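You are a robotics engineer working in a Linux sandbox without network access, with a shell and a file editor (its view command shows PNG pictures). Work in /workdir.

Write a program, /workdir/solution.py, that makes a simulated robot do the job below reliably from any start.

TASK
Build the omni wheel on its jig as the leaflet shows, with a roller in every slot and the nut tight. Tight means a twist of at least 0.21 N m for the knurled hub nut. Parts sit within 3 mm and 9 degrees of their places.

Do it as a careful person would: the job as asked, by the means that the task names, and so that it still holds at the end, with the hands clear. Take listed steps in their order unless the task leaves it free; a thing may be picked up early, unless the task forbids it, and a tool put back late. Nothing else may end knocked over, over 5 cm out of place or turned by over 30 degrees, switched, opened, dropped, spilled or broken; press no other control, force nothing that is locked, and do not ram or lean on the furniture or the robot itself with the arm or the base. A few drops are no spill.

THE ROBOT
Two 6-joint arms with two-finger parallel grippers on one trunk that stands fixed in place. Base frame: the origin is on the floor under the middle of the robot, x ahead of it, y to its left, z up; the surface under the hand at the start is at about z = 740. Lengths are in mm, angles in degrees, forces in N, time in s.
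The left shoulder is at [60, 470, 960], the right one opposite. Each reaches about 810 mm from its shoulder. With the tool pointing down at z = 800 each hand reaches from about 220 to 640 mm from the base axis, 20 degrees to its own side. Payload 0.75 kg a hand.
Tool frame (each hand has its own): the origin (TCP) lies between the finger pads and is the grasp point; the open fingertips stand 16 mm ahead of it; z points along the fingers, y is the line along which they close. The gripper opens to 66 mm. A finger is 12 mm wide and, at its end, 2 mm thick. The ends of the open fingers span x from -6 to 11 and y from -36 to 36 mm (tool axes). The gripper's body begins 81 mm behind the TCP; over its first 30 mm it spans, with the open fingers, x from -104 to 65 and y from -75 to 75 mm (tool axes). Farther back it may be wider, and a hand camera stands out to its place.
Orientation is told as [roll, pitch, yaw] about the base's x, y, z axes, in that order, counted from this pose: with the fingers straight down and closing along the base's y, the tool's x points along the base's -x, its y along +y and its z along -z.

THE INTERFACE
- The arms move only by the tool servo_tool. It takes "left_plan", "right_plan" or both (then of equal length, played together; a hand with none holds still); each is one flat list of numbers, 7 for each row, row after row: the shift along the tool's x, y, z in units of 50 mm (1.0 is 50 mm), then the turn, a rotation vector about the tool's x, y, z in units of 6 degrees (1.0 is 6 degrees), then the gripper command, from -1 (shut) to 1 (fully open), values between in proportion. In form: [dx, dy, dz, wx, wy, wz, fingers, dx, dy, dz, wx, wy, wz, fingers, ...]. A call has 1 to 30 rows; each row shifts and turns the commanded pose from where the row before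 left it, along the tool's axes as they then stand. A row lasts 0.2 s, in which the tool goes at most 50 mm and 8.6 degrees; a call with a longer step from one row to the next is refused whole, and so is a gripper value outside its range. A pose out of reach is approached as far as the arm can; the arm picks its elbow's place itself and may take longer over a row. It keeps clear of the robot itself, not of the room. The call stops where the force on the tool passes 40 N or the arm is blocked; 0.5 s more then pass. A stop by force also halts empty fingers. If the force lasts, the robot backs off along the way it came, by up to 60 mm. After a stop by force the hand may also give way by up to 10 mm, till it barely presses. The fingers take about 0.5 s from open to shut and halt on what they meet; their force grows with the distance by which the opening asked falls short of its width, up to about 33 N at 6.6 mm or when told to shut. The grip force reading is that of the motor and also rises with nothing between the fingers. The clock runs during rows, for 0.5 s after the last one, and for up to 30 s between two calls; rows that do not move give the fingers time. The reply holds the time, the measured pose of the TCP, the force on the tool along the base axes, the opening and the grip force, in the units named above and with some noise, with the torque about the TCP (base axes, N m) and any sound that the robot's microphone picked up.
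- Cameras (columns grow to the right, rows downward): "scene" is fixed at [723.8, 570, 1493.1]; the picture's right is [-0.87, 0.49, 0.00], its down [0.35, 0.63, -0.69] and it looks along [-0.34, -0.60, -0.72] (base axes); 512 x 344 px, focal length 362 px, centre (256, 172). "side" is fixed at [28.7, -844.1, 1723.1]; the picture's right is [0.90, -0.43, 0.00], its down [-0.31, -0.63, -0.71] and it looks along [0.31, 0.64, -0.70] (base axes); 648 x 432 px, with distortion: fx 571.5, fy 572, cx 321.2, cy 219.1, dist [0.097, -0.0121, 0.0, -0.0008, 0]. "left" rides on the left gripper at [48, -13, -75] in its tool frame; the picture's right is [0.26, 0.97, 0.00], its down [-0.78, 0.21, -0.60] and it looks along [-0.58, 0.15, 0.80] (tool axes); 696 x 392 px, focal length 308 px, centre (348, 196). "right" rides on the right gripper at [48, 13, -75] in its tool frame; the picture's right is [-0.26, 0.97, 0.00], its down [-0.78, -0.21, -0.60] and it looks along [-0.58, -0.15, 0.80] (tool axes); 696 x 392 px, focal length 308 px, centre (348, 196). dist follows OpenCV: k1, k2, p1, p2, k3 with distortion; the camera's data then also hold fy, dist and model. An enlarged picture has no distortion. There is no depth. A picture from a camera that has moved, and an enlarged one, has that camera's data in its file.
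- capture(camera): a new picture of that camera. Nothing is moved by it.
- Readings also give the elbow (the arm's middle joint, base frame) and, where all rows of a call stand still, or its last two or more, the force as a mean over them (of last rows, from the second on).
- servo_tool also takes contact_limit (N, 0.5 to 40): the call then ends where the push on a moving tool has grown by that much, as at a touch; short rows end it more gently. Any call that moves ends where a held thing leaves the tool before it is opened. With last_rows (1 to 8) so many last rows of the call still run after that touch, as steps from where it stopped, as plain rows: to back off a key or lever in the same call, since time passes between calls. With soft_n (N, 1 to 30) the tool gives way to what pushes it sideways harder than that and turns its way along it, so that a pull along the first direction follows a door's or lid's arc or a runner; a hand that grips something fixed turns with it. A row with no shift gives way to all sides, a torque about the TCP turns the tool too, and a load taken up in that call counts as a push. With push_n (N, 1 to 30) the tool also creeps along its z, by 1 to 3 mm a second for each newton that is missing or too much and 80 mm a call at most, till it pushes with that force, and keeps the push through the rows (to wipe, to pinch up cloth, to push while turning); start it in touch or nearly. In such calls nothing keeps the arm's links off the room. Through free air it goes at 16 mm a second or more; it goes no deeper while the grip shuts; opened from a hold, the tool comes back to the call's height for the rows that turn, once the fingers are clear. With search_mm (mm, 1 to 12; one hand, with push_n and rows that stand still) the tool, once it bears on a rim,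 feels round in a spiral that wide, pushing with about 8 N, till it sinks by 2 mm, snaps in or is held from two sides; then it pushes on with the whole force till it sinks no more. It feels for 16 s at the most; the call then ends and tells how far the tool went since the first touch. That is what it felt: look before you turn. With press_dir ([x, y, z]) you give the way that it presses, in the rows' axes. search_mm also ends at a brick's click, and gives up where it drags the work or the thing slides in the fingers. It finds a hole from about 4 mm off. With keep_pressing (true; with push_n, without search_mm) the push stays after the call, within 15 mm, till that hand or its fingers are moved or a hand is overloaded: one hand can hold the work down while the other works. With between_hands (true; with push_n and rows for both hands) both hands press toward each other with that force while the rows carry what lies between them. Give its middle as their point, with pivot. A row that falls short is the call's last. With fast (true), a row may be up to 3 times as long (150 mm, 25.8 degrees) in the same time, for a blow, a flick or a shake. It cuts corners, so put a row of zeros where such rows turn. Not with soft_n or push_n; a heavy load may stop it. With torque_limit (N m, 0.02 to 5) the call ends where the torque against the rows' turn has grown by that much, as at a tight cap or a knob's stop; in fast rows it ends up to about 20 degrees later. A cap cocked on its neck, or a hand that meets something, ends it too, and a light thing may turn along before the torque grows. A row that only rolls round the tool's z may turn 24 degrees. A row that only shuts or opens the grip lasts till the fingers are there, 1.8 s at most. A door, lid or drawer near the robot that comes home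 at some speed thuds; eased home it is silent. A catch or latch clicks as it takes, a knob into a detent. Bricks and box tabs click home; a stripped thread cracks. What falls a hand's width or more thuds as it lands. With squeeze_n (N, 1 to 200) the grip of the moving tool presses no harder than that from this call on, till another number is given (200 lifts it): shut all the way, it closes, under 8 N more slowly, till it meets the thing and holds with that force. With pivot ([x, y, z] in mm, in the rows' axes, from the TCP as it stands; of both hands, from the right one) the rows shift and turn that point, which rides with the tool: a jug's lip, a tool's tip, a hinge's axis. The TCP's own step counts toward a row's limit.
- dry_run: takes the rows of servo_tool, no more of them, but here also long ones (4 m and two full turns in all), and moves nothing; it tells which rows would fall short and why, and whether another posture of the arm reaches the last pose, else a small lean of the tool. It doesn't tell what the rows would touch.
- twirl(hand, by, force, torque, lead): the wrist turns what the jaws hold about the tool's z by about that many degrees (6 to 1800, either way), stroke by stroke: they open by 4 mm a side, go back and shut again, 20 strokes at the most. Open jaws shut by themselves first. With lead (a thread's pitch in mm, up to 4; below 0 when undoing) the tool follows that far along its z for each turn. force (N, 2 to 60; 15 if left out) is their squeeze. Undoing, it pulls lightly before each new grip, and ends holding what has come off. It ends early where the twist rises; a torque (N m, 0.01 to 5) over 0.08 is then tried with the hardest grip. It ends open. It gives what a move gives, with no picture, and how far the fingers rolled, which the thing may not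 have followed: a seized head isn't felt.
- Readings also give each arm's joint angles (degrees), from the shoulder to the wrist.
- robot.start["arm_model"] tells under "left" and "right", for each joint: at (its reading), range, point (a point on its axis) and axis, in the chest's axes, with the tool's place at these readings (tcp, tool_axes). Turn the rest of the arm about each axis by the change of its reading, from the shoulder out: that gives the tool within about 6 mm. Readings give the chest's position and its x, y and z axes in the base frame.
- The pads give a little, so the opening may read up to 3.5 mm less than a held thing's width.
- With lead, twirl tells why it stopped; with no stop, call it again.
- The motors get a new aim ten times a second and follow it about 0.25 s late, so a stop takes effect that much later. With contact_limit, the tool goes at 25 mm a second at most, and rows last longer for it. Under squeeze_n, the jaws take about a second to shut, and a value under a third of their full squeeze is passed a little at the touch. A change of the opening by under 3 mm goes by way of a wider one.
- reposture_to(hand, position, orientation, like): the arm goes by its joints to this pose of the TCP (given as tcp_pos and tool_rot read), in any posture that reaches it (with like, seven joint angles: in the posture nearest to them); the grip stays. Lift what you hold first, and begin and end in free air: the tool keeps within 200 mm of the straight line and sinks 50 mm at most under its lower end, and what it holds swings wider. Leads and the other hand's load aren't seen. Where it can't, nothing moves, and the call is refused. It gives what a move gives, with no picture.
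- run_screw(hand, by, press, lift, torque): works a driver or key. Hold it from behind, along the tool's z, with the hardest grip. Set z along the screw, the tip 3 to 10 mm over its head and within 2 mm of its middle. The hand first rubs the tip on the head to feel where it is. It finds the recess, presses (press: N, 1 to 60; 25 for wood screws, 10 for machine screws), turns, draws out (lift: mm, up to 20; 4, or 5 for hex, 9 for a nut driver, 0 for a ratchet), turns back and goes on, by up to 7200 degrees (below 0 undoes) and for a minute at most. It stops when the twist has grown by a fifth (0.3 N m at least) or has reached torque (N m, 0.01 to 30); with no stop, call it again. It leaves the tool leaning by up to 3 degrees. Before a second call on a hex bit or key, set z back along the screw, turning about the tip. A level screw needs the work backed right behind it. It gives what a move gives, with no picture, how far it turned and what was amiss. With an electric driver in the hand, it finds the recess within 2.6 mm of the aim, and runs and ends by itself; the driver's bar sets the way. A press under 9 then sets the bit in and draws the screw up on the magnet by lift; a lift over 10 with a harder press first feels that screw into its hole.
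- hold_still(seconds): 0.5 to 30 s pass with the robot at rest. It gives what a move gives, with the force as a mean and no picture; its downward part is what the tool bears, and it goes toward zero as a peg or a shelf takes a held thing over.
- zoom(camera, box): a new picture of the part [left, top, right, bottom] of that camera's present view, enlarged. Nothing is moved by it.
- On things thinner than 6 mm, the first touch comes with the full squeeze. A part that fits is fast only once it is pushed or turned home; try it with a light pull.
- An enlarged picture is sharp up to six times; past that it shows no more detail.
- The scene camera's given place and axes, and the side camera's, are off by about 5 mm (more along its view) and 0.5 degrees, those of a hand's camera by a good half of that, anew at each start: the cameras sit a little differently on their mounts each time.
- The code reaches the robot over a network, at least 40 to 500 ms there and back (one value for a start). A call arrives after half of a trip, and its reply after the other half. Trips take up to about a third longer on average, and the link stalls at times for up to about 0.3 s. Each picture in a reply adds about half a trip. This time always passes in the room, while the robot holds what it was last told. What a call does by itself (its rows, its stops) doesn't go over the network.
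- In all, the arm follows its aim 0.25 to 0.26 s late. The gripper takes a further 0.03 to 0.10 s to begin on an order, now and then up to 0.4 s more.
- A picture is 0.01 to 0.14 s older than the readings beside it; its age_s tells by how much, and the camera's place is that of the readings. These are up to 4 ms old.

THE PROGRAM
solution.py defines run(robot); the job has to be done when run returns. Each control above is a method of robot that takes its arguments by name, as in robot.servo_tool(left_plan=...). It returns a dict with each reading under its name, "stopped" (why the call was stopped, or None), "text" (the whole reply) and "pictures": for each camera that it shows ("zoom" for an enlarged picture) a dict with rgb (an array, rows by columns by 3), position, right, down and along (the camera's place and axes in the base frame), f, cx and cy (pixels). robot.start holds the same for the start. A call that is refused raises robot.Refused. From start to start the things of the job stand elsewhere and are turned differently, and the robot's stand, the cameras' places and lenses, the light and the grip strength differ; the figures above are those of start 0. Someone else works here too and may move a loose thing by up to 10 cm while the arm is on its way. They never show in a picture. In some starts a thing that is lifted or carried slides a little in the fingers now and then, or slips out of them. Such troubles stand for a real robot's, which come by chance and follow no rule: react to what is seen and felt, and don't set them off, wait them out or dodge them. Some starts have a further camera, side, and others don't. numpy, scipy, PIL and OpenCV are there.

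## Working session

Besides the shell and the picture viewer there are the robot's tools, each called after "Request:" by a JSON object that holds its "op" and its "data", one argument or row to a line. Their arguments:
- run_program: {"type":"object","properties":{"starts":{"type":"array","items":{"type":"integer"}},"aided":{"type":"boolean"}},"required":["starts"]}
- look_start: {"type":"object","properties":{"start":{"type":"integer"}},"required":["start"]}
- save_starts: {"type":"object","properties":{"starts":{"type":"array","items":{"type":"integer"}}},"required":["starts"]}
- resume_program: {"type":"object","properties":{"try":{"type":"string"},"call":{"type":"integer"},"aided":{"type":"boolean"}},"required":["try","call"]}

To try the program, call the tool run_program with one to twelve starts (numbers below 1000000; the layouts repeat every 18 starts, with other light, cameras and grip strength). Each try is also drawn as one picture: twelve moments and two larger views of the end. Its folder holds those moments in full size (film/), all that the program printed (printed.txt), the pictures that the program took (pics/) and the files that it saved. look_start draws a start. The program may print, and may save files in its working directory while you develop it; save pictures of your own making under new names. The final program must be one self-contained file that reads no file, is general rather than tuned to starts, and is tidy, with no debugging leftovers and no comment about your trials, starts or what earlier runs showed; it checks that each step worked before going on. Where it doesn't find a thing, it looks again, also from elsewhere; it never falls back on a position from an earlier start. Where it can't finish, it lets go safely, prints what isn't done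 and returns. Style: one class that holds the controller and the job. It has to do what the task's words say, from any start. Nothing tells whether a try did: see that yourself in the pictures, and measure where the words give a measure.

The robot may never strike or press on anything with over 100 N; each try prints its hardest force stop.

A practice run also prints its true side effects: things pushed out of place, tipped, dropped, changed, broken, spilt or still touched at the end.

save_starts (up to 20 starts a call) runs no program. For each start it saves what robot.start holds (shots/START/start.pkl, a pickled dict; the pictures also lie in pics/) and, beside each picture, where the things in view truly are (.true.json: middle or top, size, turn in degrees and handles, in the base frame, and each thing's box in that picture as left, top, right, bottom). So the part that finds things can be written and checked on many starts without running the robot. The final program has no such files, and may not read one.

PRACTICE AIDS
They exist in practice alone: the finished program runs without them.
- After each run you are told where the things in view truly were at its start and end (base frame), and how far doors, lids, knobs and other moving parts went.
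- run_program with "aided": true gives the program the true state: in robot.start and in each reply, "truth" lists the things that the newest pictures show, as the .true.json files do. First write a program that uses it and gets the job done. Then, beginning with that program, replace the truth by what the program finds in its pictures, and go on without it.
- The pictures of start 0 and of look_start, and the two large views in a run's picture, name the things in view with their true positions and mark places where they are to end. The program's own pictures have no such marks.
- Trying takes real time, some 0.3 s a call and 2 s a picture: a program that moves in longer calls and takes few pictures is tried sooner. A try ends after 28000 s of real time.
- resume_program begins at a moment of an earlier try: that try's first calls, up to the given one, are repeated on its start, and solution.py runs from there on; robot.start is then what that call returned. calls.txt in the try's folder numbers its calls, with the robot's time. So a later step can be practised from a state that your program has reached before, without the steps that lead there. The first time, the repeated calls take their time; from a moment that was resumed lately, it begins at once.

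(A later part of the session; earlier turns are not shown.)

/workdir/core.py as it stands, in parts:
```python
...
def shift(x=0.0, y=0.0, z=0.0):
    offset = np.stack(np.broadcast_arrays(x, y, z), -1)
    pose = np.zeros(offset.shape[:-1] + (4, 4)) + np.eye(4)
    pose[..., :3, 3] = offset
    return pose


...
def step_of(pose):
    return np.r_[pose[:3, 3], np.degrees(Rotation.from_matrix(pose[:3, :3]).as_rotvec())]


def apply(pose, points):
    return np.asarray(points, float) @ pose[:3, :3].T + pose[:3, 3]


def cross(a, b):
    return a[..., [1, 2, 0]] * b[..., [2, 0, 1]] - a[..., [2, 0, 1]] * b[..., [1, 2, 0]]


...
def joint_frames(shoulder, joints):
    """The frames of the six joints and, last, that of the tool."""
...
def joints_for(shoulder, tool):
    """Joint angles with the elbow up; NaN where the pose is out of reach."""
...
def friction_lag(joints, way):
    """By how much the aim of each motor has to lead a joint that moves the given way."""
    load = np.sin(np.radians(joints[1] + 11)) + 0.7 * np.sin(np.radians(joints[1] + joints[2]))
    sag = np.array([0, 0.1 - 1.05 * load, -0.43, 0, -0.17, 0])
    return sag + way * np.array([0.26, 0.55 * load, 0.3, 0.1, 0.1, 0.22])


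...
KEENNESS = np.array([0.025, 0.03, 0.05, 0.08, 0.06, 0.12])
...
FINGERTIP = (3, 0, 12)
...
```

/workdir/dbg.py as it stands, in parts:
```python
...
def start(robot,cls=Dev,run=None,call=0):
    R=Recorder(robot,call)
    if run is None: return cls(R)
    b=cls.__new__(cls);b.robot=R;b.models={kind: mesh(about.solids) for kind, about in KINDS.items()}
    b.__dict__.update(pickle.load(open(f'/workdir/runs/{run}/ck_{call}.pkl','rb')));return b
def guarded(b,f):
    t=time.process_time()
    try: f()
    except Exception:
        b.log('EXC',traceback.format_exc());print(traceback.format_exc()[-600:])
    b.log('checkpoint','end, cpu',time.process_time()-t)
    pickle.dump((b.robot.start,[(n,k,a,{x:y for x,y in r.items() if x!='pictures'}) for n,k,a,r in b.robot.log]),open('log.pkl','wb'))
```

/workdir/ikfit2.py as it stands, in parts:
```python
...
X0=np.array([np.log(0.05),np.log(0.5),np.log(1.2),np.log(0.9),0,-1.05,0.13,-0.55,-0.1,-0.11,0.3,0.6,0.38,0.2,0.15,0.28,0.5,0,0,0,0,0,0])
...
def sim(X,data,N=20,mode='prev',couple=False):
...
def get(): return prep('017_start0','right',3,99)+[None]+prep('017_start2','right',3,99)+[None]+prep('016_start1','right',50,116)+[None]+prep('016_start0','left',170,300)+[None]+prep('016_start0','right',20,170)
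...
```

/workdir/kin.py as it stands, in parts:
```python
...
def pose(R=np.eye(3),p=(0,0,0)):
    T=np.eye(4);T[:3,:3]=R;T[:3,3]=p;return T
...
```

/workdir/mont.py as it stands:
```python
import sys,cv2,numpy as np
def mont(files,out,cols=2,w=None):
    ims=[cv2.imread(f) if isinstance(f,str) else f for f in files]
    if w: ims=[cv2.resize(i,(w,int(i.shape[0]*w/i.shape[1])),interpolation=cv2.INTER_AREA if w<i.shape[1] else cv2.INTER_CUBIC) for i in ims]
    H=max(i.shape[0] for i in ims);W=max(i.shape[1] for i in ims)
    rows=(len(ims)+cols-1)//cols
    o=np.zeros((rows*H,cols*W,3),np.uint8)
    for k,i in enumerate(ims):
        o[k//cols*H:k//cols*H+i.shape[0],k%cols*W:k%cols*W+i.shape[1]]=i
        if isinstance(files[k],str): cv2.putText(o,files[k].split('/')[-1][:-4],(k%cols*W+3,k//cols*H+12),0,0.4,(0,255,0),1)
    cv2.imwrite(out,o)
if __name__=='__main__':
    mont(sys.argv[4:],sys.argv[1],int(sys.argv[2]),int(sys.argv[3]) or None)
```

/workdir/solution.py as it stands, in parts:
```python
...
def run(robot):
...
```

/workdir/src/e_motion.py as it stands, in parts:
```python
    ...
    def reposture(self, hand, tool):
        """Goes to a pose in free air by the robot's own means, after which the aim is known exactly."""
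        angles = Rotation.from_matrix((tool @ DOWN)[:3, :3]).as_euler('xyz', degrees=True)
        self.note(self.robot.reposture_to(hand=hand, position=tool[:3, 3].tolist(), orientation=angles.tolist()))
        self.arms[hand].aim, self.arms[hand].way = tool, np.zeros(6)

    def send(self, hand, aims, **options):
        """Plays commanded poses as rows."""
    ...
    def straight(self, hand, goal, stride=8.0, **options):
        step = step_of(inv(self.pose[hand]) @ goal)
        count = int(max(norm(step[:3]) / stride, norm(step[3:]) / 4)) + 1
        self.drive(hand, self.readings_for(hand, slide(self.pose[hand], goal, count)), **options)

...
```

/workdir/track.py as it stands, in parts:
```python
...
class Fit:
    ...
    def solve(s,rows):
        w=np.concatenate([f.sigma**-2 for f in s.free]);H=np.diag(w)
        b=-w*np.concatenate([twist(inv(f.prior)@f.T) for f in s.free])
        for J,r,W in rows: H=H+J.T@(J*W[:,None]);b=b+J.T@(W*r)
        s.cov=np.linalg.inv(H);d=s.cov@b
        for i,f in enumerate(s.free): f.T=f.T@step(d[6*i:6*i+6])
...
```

```bash
cd /workdir && cat > t14.py <<'E'
from ikfit2 import *
data=get();X=X0[None].copy();X[0,5:17]=[-1.1,0.21,-0.53,-0.11,-0.1,0.33,0.6,0.4,0.24,0.18,0.29,0.6]
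r=sim(X,data,mode='exact')[:,0];D=[c for c in data if c is not None]
q3=np.array([c.q[2] for c in D])
for lo,hi in ((0,45),(45,62),(62,150)):
    m=(q3>=lo)&(q3<hi);print(lo,hi,m.sum(),r[m].std(0),r[m].mean(0));print(np.corrcoef(r[m].T))
    e=np.array([c.J[-1]@x for c,x,k in zip(D,r,m) if k]);print('tcp',e[:,:3].std(0)*17.45,e[:,3:].std(0))
for c,x in zip(D,r):
    if c.q[2]<45 and not c.run.startswith('017'): print(c.run[-1],c.n,'q3',c.q[2],'dA',(c.A[-1]-c.a0)[[1,2,4]],'A-q',(c.A[-1]-c.q)[[1,2,4]],'res',x)
E
OMP_NUM_THREADS=1 python3 t14.py
```

```text
0 45 171 [0.07 0.26 0.44 0.21 0.31 0.25] [-0.01  0.02  0.09 -0.03 -0.01 -0.05]
[[ 1.   -0.11  0.07 -0.24 -0.    0.16]
 [-0.11  1.   -0.59 -0.2   0.51  0.18]
 [ 0.07 -0.59  1.    0.26 -0.81 -0.31]
 [-0.24 -0.2   0.26  1.   -0.3  -0.59]
 [-0.    0.51 -0.81 -0.3   1.    0.31]
 [ 0.16  0.18 -0.31 -0.59  0.31  1.  ]]
tcp [0.82 0.8  2.71] [0.24 0.24 0.16]
45 62 97 [0.09 0.15 0.26 0.19 0.24 0.18] [-0.04 -0.01  0.04 -0.03  0.03  0.03]
[[ 1.    0.    0.05 -0.45 -0.04  0.28]
 [ 0.    1.   -0.47 -0.02  0.39  0.05]
 [ 0.05 -0.47  1.    0.13 -0.61 -0.18]
 [-0.45 -0.02  0.13  1.    0.04 -0.77]
 [-0.04  0.39 -0.61  0.04  1.   -0.03]
 [ 0.28  0.05 -0.18 -0.77 -0.03  1.  ]]
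tcp [0.89 0.79 1.73] [0.2  0.18 0.14]
62 150 109 [0.09 0.15 0.17 0.28 0.21 0.26] [-0.02  0.01 -0.03 -0.08 -0.05  0.09]
[[ 1.   -0.05  0.09 -0.14  0.01  0.23]
 [-0.05  1.   -0.54  0.14  0.31 -0.02]
 [ 0.09 -0.54  1.    0.01 -0.41 -0.1 ]
 [-0.14  0.14  0.01  1.   -0.   -0.77]
 [ 0.01  0.31 -0.41 -0.    1.   -0.  ]
 [ 0.23 -0.02 -0.1  -0.77 -0.    1.  ]]
tcp [0.74 0.92 0.97] [0.2  0.19 0.18]
1 50 q3 42.5 dA [-0.36  0.75 -0.82] A-q [-0.83 -0.75 -0.45] res [ 0.01  0.07 -0.03 -0.4   0.17  0.  ]
1 51 q3 42.6 dA [-1.72 -0.19  0.41] A-q [-2.55 -1.04 -0.13] res [ 0.05  0.02  0.1  -0.2   0.1   0.  ]
1 52 q3 42.7 dA [ 2.48  1.03 -1.3 ] A-q [-0.98 -0.12 -0.43] res [-0.09  0.37 -0.06  0.2   0.15 -0.1 ]
1 53 q3 43.0 dA [ 1.37  0.18 -1.45] A-q [-0.71 -0.24 -0.19] res [ 0.    0.11  0.06 -0.3  -0.09  0.2 ]
1 54 q3 43.0 dA [-0.  0. -0.] A-q [-0.91 -0.24 -0.59] res [ 0.    0.2   0.   -0.13  0.4   0.  ]
1 55 q3 40.9 dA [-2.34 -1.74  4.04] A-q [-2.55 -0.7  -0.27] res [-0.38  0.02 -0.28  0.12  0.35  0.09]
1 64 q3 40.2 dA [ 4.47 -3.98 -3.09] A-q [-1.17  0.28 -0.58] res [ 0.01  0.56 -0.54 -0.2   0.3   0.25]
1 67 q3 39.3 dA [ 1.69 -2.28 -0.35] A-q [-0.58 -1.1  -0.03] res [-0.04 -0.03  0.12 -0.32 -0.25 -0.03]
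1 68 q3 39.3 dA [-0.12  0.27 -0.21] A-q [-0.69 -0.83  0.16] res [ 0.06  0.    0.   -0.16 -0.4   0.  ]
1 69 q3 39.4 dA [-0.08  0.89 -0.  ] A-q [-0.77 -0.04 -0.04] res [-0.06  0.   -0.14  0.25  0.12  0.  ]
1 70 q3 39.4 dA [0.02 0.02 0.06] A-q [-0.74 -0.02 -0.08] res [ 0.    0.   -0.16  0.    0.1   0.  ]
1 71 q3 39.3 dA [ 0.39  0.02 -0.44] A-q [-0.45  0.1  -0.62] res [ 0.01 -0.16 -0.28 -0.15  0.34  0.24]
1 72 q3 38.9 dA [-0.45 -0.97  0.91] A-q [-0.9  -0.47 -0.51] res [ 0.    0.   -0.4  -0.7   0.59  0.39]
1 75 q3 42.2 dA [-2.81  3.81 -3.19] A-q [-2.81  0.04 -0.8 ] res [ 0.    0.27 -0.22 -0.62  0.51  0.46]
1 76 q3 42.5 dA [ 0.05 -0.98  0.25] A-q [-2.47 -1.24 -0.34] res [-0.1  -0.08  0.3   0.    0.06 -0.15]
1 77 q3 41.7 dA [-0.09  0.19 -0.27] A-q [-2.46 -0.25 -0.81] res [ 0.   -0.09 -0.7  -0.32  0.53  0.1 ]
1 78 q3 42.3 dA [2.   0.37 0.22] A-q [-0.76 -0.48 -0.29] res [ 0.    0.15  0.3  -0.09  0.01  0.03]
1 79 q3 42.5 dA [-1.87 -0.45 -0.2 ] A-q [-2.53 -1.13 -0.19] res [ 0.   -0.02  0.2   0.04 -0.09 -0.08]
1 80 q3 42.5 dA [-0.15  0.25 -0.23] A-q [-2.68 -0.88 -0.42] res [ 0.    0.13  0.01 -0.13  0.14  0.05]
1 81 q3 42.0 dA [-0.05  0.01  0.  ] A-q [-2.73 -0.37 -0.92] res [ 0.    0.18 -0.5  -0.13  0.64  0.06]
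1 82 q3 43.0 dA [1.98 0.28 0.31] A-q [-0.75 -1.09  0.59] res [ 0.    0.    0.91  0.19 -0.87 -0.13]
1 83 q3 43.0 dA [-0.07  0.88 -1.09] A-q [-0.82 -0.21 -0.5 ] res [ 0.    0.    0.   -0.13  0.22  0.15]
1 84 q3 32.5 dA [  5.23 -10.86  10.09] A-q [-0.89 -0.56 -0.32] res [-0.16  0.27 -0.42  0.11  0.4   0.18]
1 85 q3 36.7 dA [  7.63 -15.36  17.93] A-q [-0.42 -1.65  0.42] res [-0.13 -0.2   0.67 -0.24 -0.34  0.17]
1 86 q3 36.4 dA [0. 0. 0.] A-q [-0.52 -1.35  0.22] res [-0.03 -0.1   0.37  0.1  -0.14  0.  ]
1 87 q3 29.5 dA [ 12.42 -21.97  22.51] A-q [-0.78 -0.88  0.02] res [ 0.05  0.15 -0.1   0.09  0.06 -0.21]
1 90 q3 31.3 dA [-3.01  2.64 -2.  ] A-q [-2.69 -0.04 -0.08] res [-0.02  0.08 -0.14 -0.42 -0.2  -0.07]
1 91 q3 32.0 dA [ 1.91 -0.17  0.41] A-q [-0.68 -0.91  0.04] res [ 0.   -0.1   0.67 -0.07  0.04 -0.02]
1 92 q3 30.9 dA [-2.   -0.28 -0.43] A-q [-2.68 -0.09 -0.49] res [ 0.    0.07 -0.9  -0.11  0.21  0.3 ]
1 93 q3 30.8 dA [0. 0. 0.] A-q [-2.68  0.01 -0.59] res [ 0.    0.07 -0.2  -0.51  0.31  0.2 ]
1 94 q3 31.1 dA [  8.74 -17.56  18.16] A-q [-0.69 -0.75  0.  ] res [-0.3   0.07 -0.23  0.02  0.08 -0.39]
1 95 q3 30.8 dA [ 0. -0.  0.] A-q [-1.49 -0.45  0.1 ] res [-0.1   0.8  -0.3  -0.18 -0.1   0.01]
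1 96 q3 30.9 dA [ 11.55 -20.22  21.  ] A-q [-0.62 -1.06 -0.03] res [ 0.03 -0.01  0.07 -0.4   0.11  0.29]
1 99 q3 30.9 dA [-2.51  1.63 -1.07] A-q [-3.12  0.57 -0.4 ] res [ 0.    0.52 -0.76 -0.5   0.12  0.37]
1 100 q3 32.1 dA [-0.66  1.55 -0.91] A-q [-3.18  0.92 -0.71] res [-0.05  0.58 -1.11 -0.42  0.43  0.5 ]
1 101 q3 32.3 dA [ 0. -0.  0.] A-q [-2.98  0.72 -0.61] res [ 0.    0.38 -0.91 -0.42  0.33  0.3 ]
1 102 q3 30.3 dA [  8.99 -17.98  18.48] A-q [-1.2  -0.11 -0.52] res [-0.06  0.58 -0.88  0.03  0.6  -0.28]
1 103 q3 30.3 dA [-0.  0.  0.] A-q [-1.2  -0.11 -0.42] res [-0.06  0.   -0.08 -0.07  0.14  0.02]
1 104 q3 31.9 dA [ 11.06 -19.27  20.17] A-q [-0.69 -0.86 -0.03] res [ 0.09  0.07 -0.12 -0.15  0.11 -0.09]
1 107 q3 32.5 dA [-2.55  2.03 -1.28] A-q [-3.24  0.57 -0.81] res [-0.07  0.64 -0.75 -0.62  0.53  0.12]
1 108 q3 31.5 dA [ 0.28 -1.34  0.57] A-q [-2.86  0.23 -0.85] res [ 0.    0.26 -1.05 -0.19  0.75  0.15]
1 109 q3 33.6 dA [-0.71  2.41 -1.35] A-q [-2.97  0.54 -0.5 ] res [ 0.    0.38 -0.72 -0.25  0.22  0.23]
1 110 q3 34.1 dA [0. 0. 0.] A-q [-2.57  0.04 -0.4 ] res [ 0.   -0.02 -0.22 -0.15  0.12 -0.07]
1 111 q3 31.2 dA [  9.33 -18.67  18.94] A-q [-0.36 -1.5   0.4 ] res [-0.14 -0.26  0.52  0.06 -0.32 -0.42]
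1 112 q3 30.9 dA [ 0. -0.  0.] A-q [-0.56 -1.2  -0.  ] res [ 0.06 -0.06  0.22 -0.24  0.08  0.18]
1 113 q3 34.3 dA [ 10.12 -17.37  18.69] A-q [-0.95 -0.58 -0.15] res [-0.23  0.33 -0.41  0.17  0.23 -0.3 ]
1 114 q3 34.6 dA [-1.7  -0.22  0.11] A-q [-2.15 -1.09  0.26] res [-0.02 -0.44  0.3   0.   -0.3   0.  ]
1 115 q3 35.8 dA [ 1.61  1.02 -0.34] A-q [-0.54 -1.27  0.52] res [ 0.   -0.07  1.09 -0.1  -0.6  -0.48]
1 116 q3 35.4 dA [-2.06  0.03 -0.61] A-q [-2.4  -0.84 -0.1 ] res [ 0.   -0.19 -0.14 -0.15 -0.08  0.  ]
0 183 q3 41.3 dA [ 7.96 -8.3  -6.55] A-q [-0.25 -1.91  0.24] res [-0.1  -0.36  0.94  0.13 -0.52  0.1 ]
0 184 q3 39.9 dA [ 0.83 -0.2  -0.72] A-q [-0.92 -0.71 -0.48] res [ 0.01  0.31 -0.26  0.09  0.2  -0.14]
0 187 q3 39.0 dA [ 0.78 -0.7   0.53] A-q [-0.94 -0.51 -0.35] res [ 0.02  0.32 -0.46  0.23  0.4   0.13]
0 188 q3 38.4 dA [-1.66 -0.38  0.28] A-q [-2.59 -0.28 -0.37] res [-0.08  0.   -0.6   0.1   0.3   0.1 ]
0 189 q3 38.3 dA [1.97 0.31 0.34] A-q [-1.02  0.13 -0.23] res [ 0.    0.4  -0.3   0.1   0.2  -0.27]
0 190 q3 38.6 dA [-1.73 -0.17  0.11] A-q [-2.65 -0.35 -0.52] res [ 0.    0.06  0.17  0.33  0.4  -0.5 ]
0 191 q3 37.7 dA [-0.04 -0.79 -0.2 ] A-q [-2.59 -0.24 -0.62] res [ 0.   -0.   -0.74  0.33  0.34 -0.2 ]
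0 192 q3 38.5 dA [1.99 0.17 0.3 ] A-q [-0.71 -0.86  0.28] res [ 0.    0.09  0.69 -0.28 -0.49  0.1 ]
0 193 q3 38.6 dA [-1.96  0.47 -0.44] A-q [-2.57 -0.49 -0.26] res [ 0.   -0.03  0.1   0.    0.1  -0.1 ]
0 194 q3 38.1 dA [-0.16 -0.34 -0.23] A-q [-2.73 -0.33 -0.49] res [ 0.    0.13 -0.5   0.3   0.21 -0.14]
0 195 q3 38.2 dA [ 2.74 -0.28 -0.49] A-q [-0.48 -0.71 -0.07] res [-0.1  -0.14  0.1   0.12 -0.21  0.4 ]
0 196 q3 38.5 dA [-2.89  0.72  0.92] A-q [-2.67 -0.29 -0.25] res [ 0.    0.08  0.11  0.17  0.33 -0.1 ]
0 199 q3 42.2 dA [-1.61  3.82 -3.56] A-q [-2.67 -0.17 -0.41] res [ 0.17  0.11 -0.   -0.25  0.13  0.6 ]
0 200 q3 42.2 dA [ 0.12 -0.18  0.18] A-q [-2.55 -0.35 -0.23] res [-0.02  0.03  0.    0.04  0.02  0.11]
0 201 q3 42.5 dA [ 2.53  0.13 -0.94] A-q [-0.72 -0.52 -0.08] res [ 0.    0.12  0.3  -0.06 -0.2   0.56]
0 202 q3 42.5 dA [ 0.46  0.1  -0.55] A-q [-0.76 -0.43 -0.33] res [0.   0.15 0.   0.3  0.05 0.  ]
0 203 q3 42.5 dA [-0.  0. -0.] A-q [-0.76 -0.43 -0.23] res [ 0.    0.    0.    0.1  -0.05  0.  ]
0 204 q3 42.5 dA [-2.69  0.05  2.34] A-q [-2.8  -0.2  -0.17] res [-0.26  0.24 -0.    0.52  0.25 -0.17]
0 219 q3 42.2 dA [ 5.88 -9.32 -1.03] A-q [-0.83 -0.7  -0.44] res [-0.05  0.22 -0.27 -0.11  0.16  0.19]
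0 222 q3 42.1 dA [ 0.58  0.21 -0.98] A-q [-0.45 -0.39 -0.21] res [-0.02 -0.16 -0.1  -0.03 -0.07  0.05]
0 223 q3 42.9 dA [0.15 0.47 0.1 ] A-q [-0.5  -0.72  0.09] res [ 0.   -0.11  0.55  0.   -0.2   0.  ]
0 224 q3 42.8 dA [-0.25 -0.04 -0.55] A-q [-0.85 -0.66 -0.17] res [ 0.    0.1  -0.1  -0.3  -0.11  0.3 ]
0 225 q3 42.7 dA [-1.83  0.06 -0.09] A-q [-2.58 -0.51 -0.46] res [ 0.16  0.03 -0.1  -0.1   0.2   0.4 ]
0 226 q3 42.9 dA [ 2.58  0.08 -0.91] A-q [-0.7  -0.63 -0.37] res [ 0.1   0.1   0.2  -0.27  0.09  0.5 ]
0 227 q3 42.9 dA [ 0.55 -0.12 -0.36] A-q [-0.55 -0.74 -0.13] res [-0.03 -0.05  0.   -0.2  -0.15  0.  ]
0 228 q3 42.9 dA [ 0. -0.  0.] A-q [-0.65 -0.74 -0.13] res [0.   0.05 0.   0.1  0.   0.  ]
0 229 q3 43.5 dA [-2.67  0.2   2.25] A-q [-2.42 -0.4  -0.21] res [ 0.06 -0.12  0.13 -0.11  0.29  0.19]
0 85 q3 43.7 dA [ 3.34 -2.79 -4.36] A-q [-0.54 -1.36 -0.17] res [ 0.06 -0.06  0.4   0.53 -0.11 -0.5 ]
0 88 q3 42.9 dA [ 1.06 -0.65 -0.41] A-q [-0.49 -1.21 -0.27] res [-0.13 -0.12  0.24  0.17 -0.01 -0.4 ]
0 89 q3 42.9 dA [-0.02  0.08 -0.21] A-q [-0.51 -1.13 -0.38] res [-0.1  -0.1   0.16  0.3   0.1  -0.3 ]
0 90 q3 42.9 dA [ 0.07 -0.06 -0.03] A-q [-0.44 -1.19 -0.11] res [-0.05 -0.17  0.23  0.7  -0.17 -0.37]
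0 91 q3 42.7 dA [ 1.03 -0.14 -0.84] A-q [-0.51 -1.13 -0.25] res [-0.03 -0.1   0.18  0.36 -0.03 -0.29]
0 92 q3 42.7 dA [0. 0. 0.] A-q [-0.51 -1.13 -0.25] res [ 0.07 -0.1   0.18  0.    0.   -0.4 ]
0 108 q3 35.5 dA [ 4.73 -4.49 -6.57] A-q [ 0.12 -2.03  0.64] res [-0.23 -0.75  1.05  0.01 -0.92 -0.17]
0 111 q3 34.9 dA [ 1.35 -0.82 -0.94] A-q [-0.12 -2.25  0.3 ] res [ 0.   -0.5   1.27  0.   -0.58 -0.13]
0 112 q3 33.6 dA [ 0.63 -1.54  1.47] A-q [ 0.   -2.49  0.67] res [ 0.   -0.63  1.51  0.2  -0.59 -0.14]
0 113 q3 33.8 dA [-0.46  0.86 -1.15] A-q [-0.65 -1.83  0.82] res [-0.1  -0.04  0.86  0.2  -1.1  -0.15]
0 114 q3 33.8 dA [-2.21  0.7  -0.32] A-q [-2.07 -1.13  0.3 ] res [ 0.16 -0.55  0.3  -0.1  -0.22  0.29]
0 115 q3 34.1 dA [1.83 0.89 0.06] A-q [-0.84 -0.54 -0.04] res [-0.18  0.22  0.3  -0.2   0.12  0.2 ]
0 116 q3 33.9 dA [-1.75 -1.   -0.14] A-q [-2.49 -1.35  0.12] res [-0.08 -0.1   0.37  0.3  -0.3  -0.2 ]
0 117 q3 34.0 dA [ 2.56  0.07 -0.91] A-q [-0.23 -1.38  0.3 ] res [-0.08 -0.4   0.4   0.3  -0.58 -0.39]
0 118 q3 34.3 dA [-3.05  1.28  0.85] A-q [-2.67 -0.4   0.05] res [-0.06  0.06  0.22 -0.03  0.03 -0.03]
0 121 q3 32.4 dA [ 2.53 -2.17  1.05] A-q [-0.94 -0.67 -0.4 ] res [-0.13  0.32 -0.31 -0.42  0.48  0.31]
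0 122 q3 32.3 dA [ 0.35 -0.81  0.64] A-q [-0.59 -1.38  0.25] res [ 0.   -0.04  0.4   0.   -0.17  0.2 ]
0 123 q3 32.1 dA [ 0.83  0.08 -1.18] A-q [-0.46 -1.1   0.17] res [-0.03 -0.17  0.12  0.11 -0.45 -0.29]
0 124 q3 32.5 dA [ 0.44  0.13 -0.63] A-q [-0.11 -1.37  0.34] res [-0.01 -0.51  0.44  0.24 -0.62 -0.44]
0 125 q3 33.1 dA [ 0.27  0.27 -0.59] A-q [ 0.15 -1.7   0.25] res [-0.02 -0.78  0.78  0.18 -0.52 -0.3 ]
0 126 q3 33.0 dA [ 0. -0.  0.] A-q [ 0.05 -1.6   0.55] res [ 0.   -0.68  0.63  0.   -0.47  0.  ]
0 127 q3 34.7 dA [-2.75  0.38  2.1 ] A-q [-2.08 -1.53  0.32] res [ 0.19 -0.53  1.31 -0.47 -0.24  0.23]
```

```bash
cd /workdir && cat > solution.py <<'E'
import sys,os;sys.path.insert(0,'/workdir')
from dbg import *
FR=lambda q:friction_lag(q,1)-friction_lag(q,0)
class B(Dev):
    def nudge(s,hand,goal,point,band,cost,cross_=1.5,gain=1.0):
        arm=s.arms[hand];P=s.pose[hand]
        lever=s.lever[hand][:,s.frames[hand+' arm'].at].copy()
        lever[:3]+=cross(lever[3:].T,apply(P,point)).T;lever[3:]*=57.3
        miss=np.r_[apply(goal,point)-apply(P,point),step_of(goal@inv(P))[3:]]
        w=np.array([1,1,0.15 if abs(miss[2])<band else 0.6,.5,.5,.5])
        miss[2]-=np.clip(miss[2],-band/2,band/2)
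        L=lever*w[:,None];c=np.array(cost,float)
        for _ in range(2):
            dq=np.linalg.solve(L.T@L+np.diag(c**2),L.T@(miss*w))
            c=np.where(np.abs(dq)<KEENNESS*1.5,99,c)
        dq=np.where(c<99,dq,0)*gain;way=np.where(dq!=0,np.sign(dq),arm.way)
        aim=joints_for(arm.shoulder,arm.aim)+dq+(way-arm.way)/2*cross_*FR(arm.joints)
        arm.way=way;T=joint_frames(arm.shoulder,aim)[-1];s.send(hand,[T,T])
def run(robot):
    b=start(robot,B);h='right';arm=b.arms[h];k=int(os.getcwd()[-1])
    def go():
        q0=np.array({0:[38,62,34,20,50,-30.],1:[40,58,44,-25,45,40.],2:[38,50,62,20,40,-30.]}[k])
        q0[1]-=8;rng=np.random.default_rng(1)
        T=joint_frames(arm.shoulder,q0)[-1];b.reposture(h,T);out=[]
        for trial in range(12):
            for strat in range(4):
                goal=shift(*rng.normal(0,2,3))@T
                b.straight(h,shift(*rng.normal(0,2,2),14)@goal);b.straight(h,goal)
                es=[]
                for t in range(5):
                    e=apply(b.pose[h],FINGERTIP)-apply(goal,FINGERTIP);es.append(np.r_[e,norm(step_of(inv(goal)@b.pose[h])[3:])])
                    if t==4 or norm(e[:2])<0.6 and abs(e[2])<2.5: break
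                    if strat==0: b.straight(h,goal,least=KEENNESS)
                    if strat==1: b.nudge(h,goal,FINGERTIP,2.5,[1,4,2,.5,.5,.3])
                    if strat==2: b.nudge(h,goal,FINGERTIP,2.5,[4,10,2,.3,.3,.3],1.7,0.85)
                    if strat==3: b.nudge(h,goal,FINGERTIP,2.5,[.5,.5,.5,.5,.5,.3],1.5,0.85)
                out.append((strat,np.array(es)))
        pickle.dump(out,open('bench.pkl','wb'))
        for strat in range(4):
            E=[e for s_,e in out if s_==strat]
            print(strat,[len(e)-1 for e in E],'xy',np.array([norm(e[-1,:2]) for e in E]).round(1),'z',np.array([e[-1,2] for e in E]).round(1),'turn',round(max(e[-1,3] for e in E),1))
    guarded(b,go)
E
```

```text
(no output)
```

Request:
{"op": "run_program", "data": {
  "starts": [0,1,2],
  "aided": true
}}

```text
start 0: the program ran to its end; ended at 243 s after 211 calls; force stops 0; side effects: none; picture: runs/018_start0/film.png
truly, at the start (base frame, mm): hexagon hub middle [530.0, -151.0, 773.0], turned -61.0 degrees; slotted plate middle [632.0, 239.0, 748.0], turned -87.0 degrees; spoked plate middle [648.0, -215.0, 750.0], turned -104.0 degrees; clamp collar middle [387.0, 38.0, 744.0], turned -128.0 degrees; rubber roller middle [393.0, 314.0, 756.0], turned -130.0 degrees; rubber roller middle [363.0, 277.0, 756.0], turned -130.0 degrees; rubber roller middle [332.0, 240.0, 756.0], turned -130.0 degrees; rubber roller middle [437.0, 278.0, 756.0], turned -130.0 degrees; rubber roller middle [406.0, 241.0, 756.0], turned -130.0 degrees; rubber roller middle [375.0, 204.0, 756.0], turned -130.0 degrees; rubber roller middle [445.0, -241.0, 756.0], turned -116.0 degrees; rubber roller middle [424.0, -285.0, 756.0], turned -116.0 degrees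; rubber roller middle [403.0, -328.0, 756.0], turned -116.0 degrees; rubber roller middle [495.0, -266.0, 756.0], turned -116.0 degrees; rubber roller middle [474.0, -309.0, 756.0], turned -116.0 degrees; rubber roller middle [454.0, -352.0, 756.0], turned -116.0 degrees
truly, at the end (base frame, mm): hexagon hub middle [530.0, -151.0, 773.0], turned -61.0 degrees; slotted plate middle [632.0, 239.0, 748.0], turned -87.0 degrees; spoked plate middle [648.0, -215.0, 750.0], turned -104.0 degrees; clamp collar middle [387.0, 38.0, 744.0], turned -128.0 degrees; rubber roller middle [393.0, 314.0, 756.0], turned -130.0 degrees; rubber roller middle [363.0, 277.0, 756.0], turned -130.0 degrees; rubber roller middle [332.0, 240.0, 756.0], turned -130.0 degrees; rubber roller middle [437.0, 278.0, 756.0], turned -130.0 degrees; rubber roller middle [406.0, 241.0, 756.0], turned -130.0 degrees; rubber roller middle [375.0, 204.0, 756.0], turned -130.0 degrees; rubber roller middle [445.0, -241.0, 756.0], turned -116.0 degrees; rubber roller middle [424.0, -285.0, 756.0], turned -116.0 degrees; rubber roller middle [403.0, -328.0, 756.0], turned -116.0 degrees; rubber roller middle [495.0, -266.0, 756.0], turned -116.0 degrees; rubber roller middle [474.0, -309.0, 756.0], turned -116.0 degrees; rubber roller middle [454.0, -352.0, 756.0], turned -116.0 degrees
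0 [2, 4, 4, 4, 4, 0, 0, 1, 2, 4, 1, 0] xy [0.2 0.2 0.3 0.7 1.2 0.6 0.5 0.1 0.5 0.3 0.1 0.5] z [-0.9 -1.4 -1.  -0.6  1.6 -0.9 -2.  -0.1 -0.1  3.5 -1.3  1.3] turn 0.7
1 [0, 4, 0, 4, 2, 0, 4, 3, 4, 4, 3, 4] xy [0.4 1.9 0.4 1.4 0.1 0.5 0.4 0.3 0.4 0.5 0.5 0.2] z [ 0.5 -2.7 -0.1  3.3 -1.4  0.  -0.2 -0.4 -0.2  2.1 -0.3 -3.9] turn 0.9
2 [4, 4, 4, 0, 1, 0, 1, 4, 2, 4, 0, 4] xy [1.4 1.4 1.2 0.5 0.5 0.3 0.6 1.2 0.2 0.9 0.1 1.6] z [10.4  6.9  7.4 -0.3  1.3  0.3 -1.5  3.7 -0.8 -0.2  1.  -2.3] turn 1.6
3 [4, 3, 2, 1, 0, 4, 4, 1, 1, 0, 4, 4] xy [1.1 0.3 0.3 0.5 0.6 2.6 1.  0.1 0.4 0.6 1.3 0.7] z [ 3.3 -1.5  1.9 -1.2  0.9  0.9  3.2  1.2 -0.4 -0.7 -2.3  2.5] turn 0.7

start 1: the program ran to its end; ended at 275 s after 214 calls; force stops 0; side effects: none; picture: runs/018_start1/film.png
truly, at the start (base frame, mm): hexagon hub middle [428.0, -129.0, 773.0], turned -112.0 degrees; slotted plate middle [628.0, 200.0, 748.0], turned -78.0 degrees; spoked plate middle [648.0, -190.0, 750.0], turned -95.0 degrees; clamp collar middle [468.0, 49.0, 744.0], turned -93.0 degrees; rubber roller middle [415.0, 299.0, 756.0], turned -72.0 degrees; rubber roller middle [430.0, 253.0, 756.0], turned -72.0 degrees; rubber roller middle [445.0, 207.0, 756.0], turned -72.0 degrees; rubber roller middle [468.0, 316.0, 756.0], turned -72.0 degrees; rubber roller middle [483.0, 271.0, 756.0], turned -72.0 degrees; rubber roller middle [498.0, 225.0, 756.0], turned -72.0 degrees; rubber roller middle [435.0, -243.0, 756.0], turned -90.0 degrees; rubber roller middle [435.0, -291.0, 756.0], turned -90.0 degrees; rubber roller middle [435.0, -339.0, 756.0], turned -90.0 degrees; rubber roller middle [491.0, -244.0, 756.0], turned -90.0 degrees; rubber roller middle [491.0, -292.0, 756.0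], turned -90.0 degrees; rubber roller middle [491.0, -340.0, 756.0], turned -90.0 degrees
truly, at the end (base frame, mm): hexagon hub middle [428.0, -129.0, 773.0], turned -112.0 degrees; slotted plate middle [628.0, 200.0, 748.0], turned -78.0 degrees; spoked plate middle [648.0, -190.0, 750.0], turned -95.0 degrees; clamp collar middle [468.0, 49.0, 744.0], turned -93.0 degrees; rubber roller middle [415.0, 299.0, 756.0], turned -72.0 degrees; rubber roller middle [430.0, 253.0, 756.0], turned -72.0 degrees; rubber roller middle [445.0, 207.0, 756.0], turned -72.0 degrees; rubber roller middle [468.0, 316.0, 756.0], turned -72.0 degrees; rubber roller middle [483.0, 271.0, 756.0], turned -72.0 degrees; rubber roller middle [498.0, 225.0, 756.0], turned -72.0 degrees; rubber roller middle [435.0, -243.0, 756.0], turned -90.0 degrees; rubber roller middle [435.0, -291.0, 756.0], turned -90.0 degrees; rubber roller middle [435.0, -339.0, 756.0], turned -90.0 degrees; rubber roller middle [491.0, -244.0, 756.0], turned -90.0 degrees; rubber roller middle [491.0, -292.0, 756.0], turned -90.0 degrees; rubber roller middle [491.0, -340.0, 756.0], turned -90.0 degrees
0 [4, 4, 2, 1, 1, 0, 0, 3, 1, 3, 4, 4] xy [1.1 0.6 0.5 0.4 0.5 0.6 0.2 0.4 0.5 0.6 0.8 1. ] z [ 1.9  0.1 -0.6 -1.7  0.9  0.5 -0.3 -0.4  1.9 -0.3 -3.7  1.3] turn 1.3
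1 [0, 0, 1, 4, 4, 1, 4, 4, 4, 4, 1, 0] xy [0.3 0.6 0.5 0.7 0.9 0.3 0.7 0.4 0.5 0.6 0.3 0.5] z [-0.4  0.3 -0.4  0.3 -0.8  0.2 -2.9 -1.9 -0.2  0.3 -1.2 -0.9] turn 1.2
2 [4, 2, 4, 3, 4, 1, 0, 4, 4, 2, 4, 4] xy [0.5 0.4 0.6 0.4 1.1 0.2 0.4 1.4 1.1 0.1 0.9 0.9] z [ 1.4  0.1  1.2  0.8  2.1  1.1 -0.4 -1.5 -0.1 -1.8  0.3 -1.3] turn 1.0
3 [4, 1, 0, 0, 4, 0, 4, 1, 4, 4, 1, 4] xy [1.8 0.3 0.3 0.4 0.8 0.2 1.2 0.4 0.8 1.4 0.5 0.9] z [-2.7  1.7  0.5  2.  -0.7 -0.1 -0.4 -2.1  1.9 -2.3  0.3 -1.8] turn 0.7

start 2: the program ran to its end; ended at 270 s after 172 calls; force stops 0; side effects: none; picture: runs/018_start2/film.png
truly, at the start (base frame, mm): hexagon hub middle [441.0, -31.0, 773.0], turned -80.0 degrees; slotted plate middle [631.0, 217.0, 748.0], turned -84.0 degrees; spoked plate middle [643.0, -184.0, 750.0], turned -97.0 degrees; clamp collar middle [415.0, 30.0, 744.0], turned -108.0 degrees; rubber roller middle [431.0, 313.0, 756.0], turned -109.0 degrees; rubber roller middle [416.0, 267.0, 756.0], turned -109.0 degrees; rubber roller middle [401.0, 222.0, 756.0], turned -109.0 degrees; rubber roller middle [484.0, 295.0, 756.0], turned -109.0 degrees; rubber roller middle [469.0, 249.0, 756.0], turned -109.0 degrees; rubber roller middle [454.0, 204.0, 756.0], turned -109.0 degrees; rubber roller middle [391.0, -257.0, 756.0], turned -67.0 degrees; rubber roller middle [410.0, -301.0, 756.0], turned -67.0 degrees; rubber roller middle [428.0, -345.0, 756.0], turned -67.0 degrees; rubber roller middle [442.0, -235.0, 756.0], turned -67.0 degrees; rubber roller middle [461.0, -279.0, 756.0], turned -67.0 degrees; rubber roller middle [480.0, -323.0, 756.0], turned -67.0 degrees
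truly, at the end (base frame, mm): hexagon hub middle [441.0, -31.0, 773.0], turned -80.0 degrees; slotted plate middle [631.0, 217.0, 748.0], turned -84.0 degrees; spoked plate middle [643.0, -184.0, 750.0], turned -97.0 degrees; clamp collar middle [415.0, 30.0, 744.0], turned -108.0 degrees; rubber roller middle [431.0, 313.0, 756.0], turned -109.0 degrees; rubber roller middle [416.0, 267.0, 756.0], turned -109.0 degrees; rubber roller middle [401.0, 222.0, 756.0], turned -109.0 degrees; rubber roller middle [484.0, 295.0, 756.0], turned -109.0 degrees; rubber roller middle [469.0, 249.0, 756.0], turned -109.0 degrees; rubber roller middle [454.0, 204.0, 756.0], turned -109.0 degrees; rubber roller middle [391.0, -257.0, 756.0], turned -67.0 degrees; rubber roller middle [410.0, -301.0, 756.0], turned -67.0 degrees; rubber roller middle [428.0, -345.0, 756.0], turned -67.0 degrees; rubber roller middle [442.0, -235.0, 756.0], turned -67.0 degrees; rubber roller middle [461.0, -279.0, 756.0], turned -67.0 degrees; rubber roller middle [480.0, -323.0, 756.0], turned -67.0 degrees
0 [0, 1, 1, 4, 4, 1, 1, 1, 0, 2, 0, 2] xy [0.5 0.3 0.5 0.7 0.2 0.6 0.4 0.4 0.3 0.2 0.4 0.2] z [ 0.6 -1.  -0.3  1.7 -0.   0.1 -0.4 -1.1  0.8 -0.3 -0.2  1. ] turn 0.8
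1 [2, 0, 1, 2, 0, 0, 0, 4, 4, 0, 1, 2] xy [0.5 0.2 0.5 0.5 0.3 0.4 0.6 1.  1.2 0.5 0.3 0.3] z [-2.   0.3  0.1 -2.1  0.5  1.1  0.5  0.  -0.1  0.5 -0.6 -1. ] turn 0.7
2 [0, 4, 0, 1, 0, 0, 0, 3, 1, 3, 4, 2] xy [0.4 0.5 0.6 0.5 0.3 0.3 0.4 0.5 0.3 0.3 2.3 0.5] z [ 0.8  1.5 -0.5 -1.3  0.3  1.8  1.  -0.1 -1.4  0.5  1.6 -1.8] turn 1.5
3 [3, 4, 4, 2, 0, 4, 0, 4, 0, 1, 1, 1] xy [0.6 1.1 0.7 0.5 0.5 0.9 0.5 1.6 0.6 0.4 0.5 0.2] z [-1.6  0.  -2.  -0.7 -1.5 -2.9 -0.2 -0.4 -2.1 -1.9 -1.1 -1.2] turn 0.8
```

```bash
cd /workdir && grep -nE "shut|plan|EXC|grasp" runs/016_start9/log.txt | tail -12; ls runs/016_start9/o | tail; python3 mont.py v/a.jpg 2 0 $(ls runs/016_start9/o/*locate* | tail -2) $(ls runs/016_start0/o/*locate* | sed -n '8p;14p')
```

```text
119:171 plan right roller 1 5.87 4.00 0.00 34.00 [25.96 33.58 102.65 20.80 36.42 119.47]
123:178 grasp [0.79 -0.21 -0.28 0.17 0.10 -0.43]
124:179 shut 18.70 12.60
133:193 plan left roller 12 5.06 3.99 2.00 34.00 [-44.34 40.33 100.85 46.85 63.16 40.98]
137:199 grasp [0.69 -0.55 -1.38 0.25 -0.44 0.27]
138:200 shut 18.70 13.20
147:218 plan left roller 10 5.28 4.00 0.00 34.00 [-3.86 36.77 102.84 -32.95 56.90 130.06]
151:226 grasp [0.50 0.50 0.51 -0.10 0.71 -0.12]
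152:227 shut 20.70 12.20
165:247 plan left roller 5 5.30 4.00 0.00 34.00 [-24.08 31.68 107.60 -18.77 43.56 -74.04]
167:249 EXC Traceback (most recent call last):
175:    plan = self.take(seat)
0218_refine_left.jpg
0218_refine_right.jpg
0221_locate_left.jpg
0231_refine_left.jpg
0231_refine_right.jpg
0239_refine_left.jpg
0239_refine_right.jpg
0247_refine_left.jpg
0247_refine_right.jpg
0249_locate_left.jpg
```

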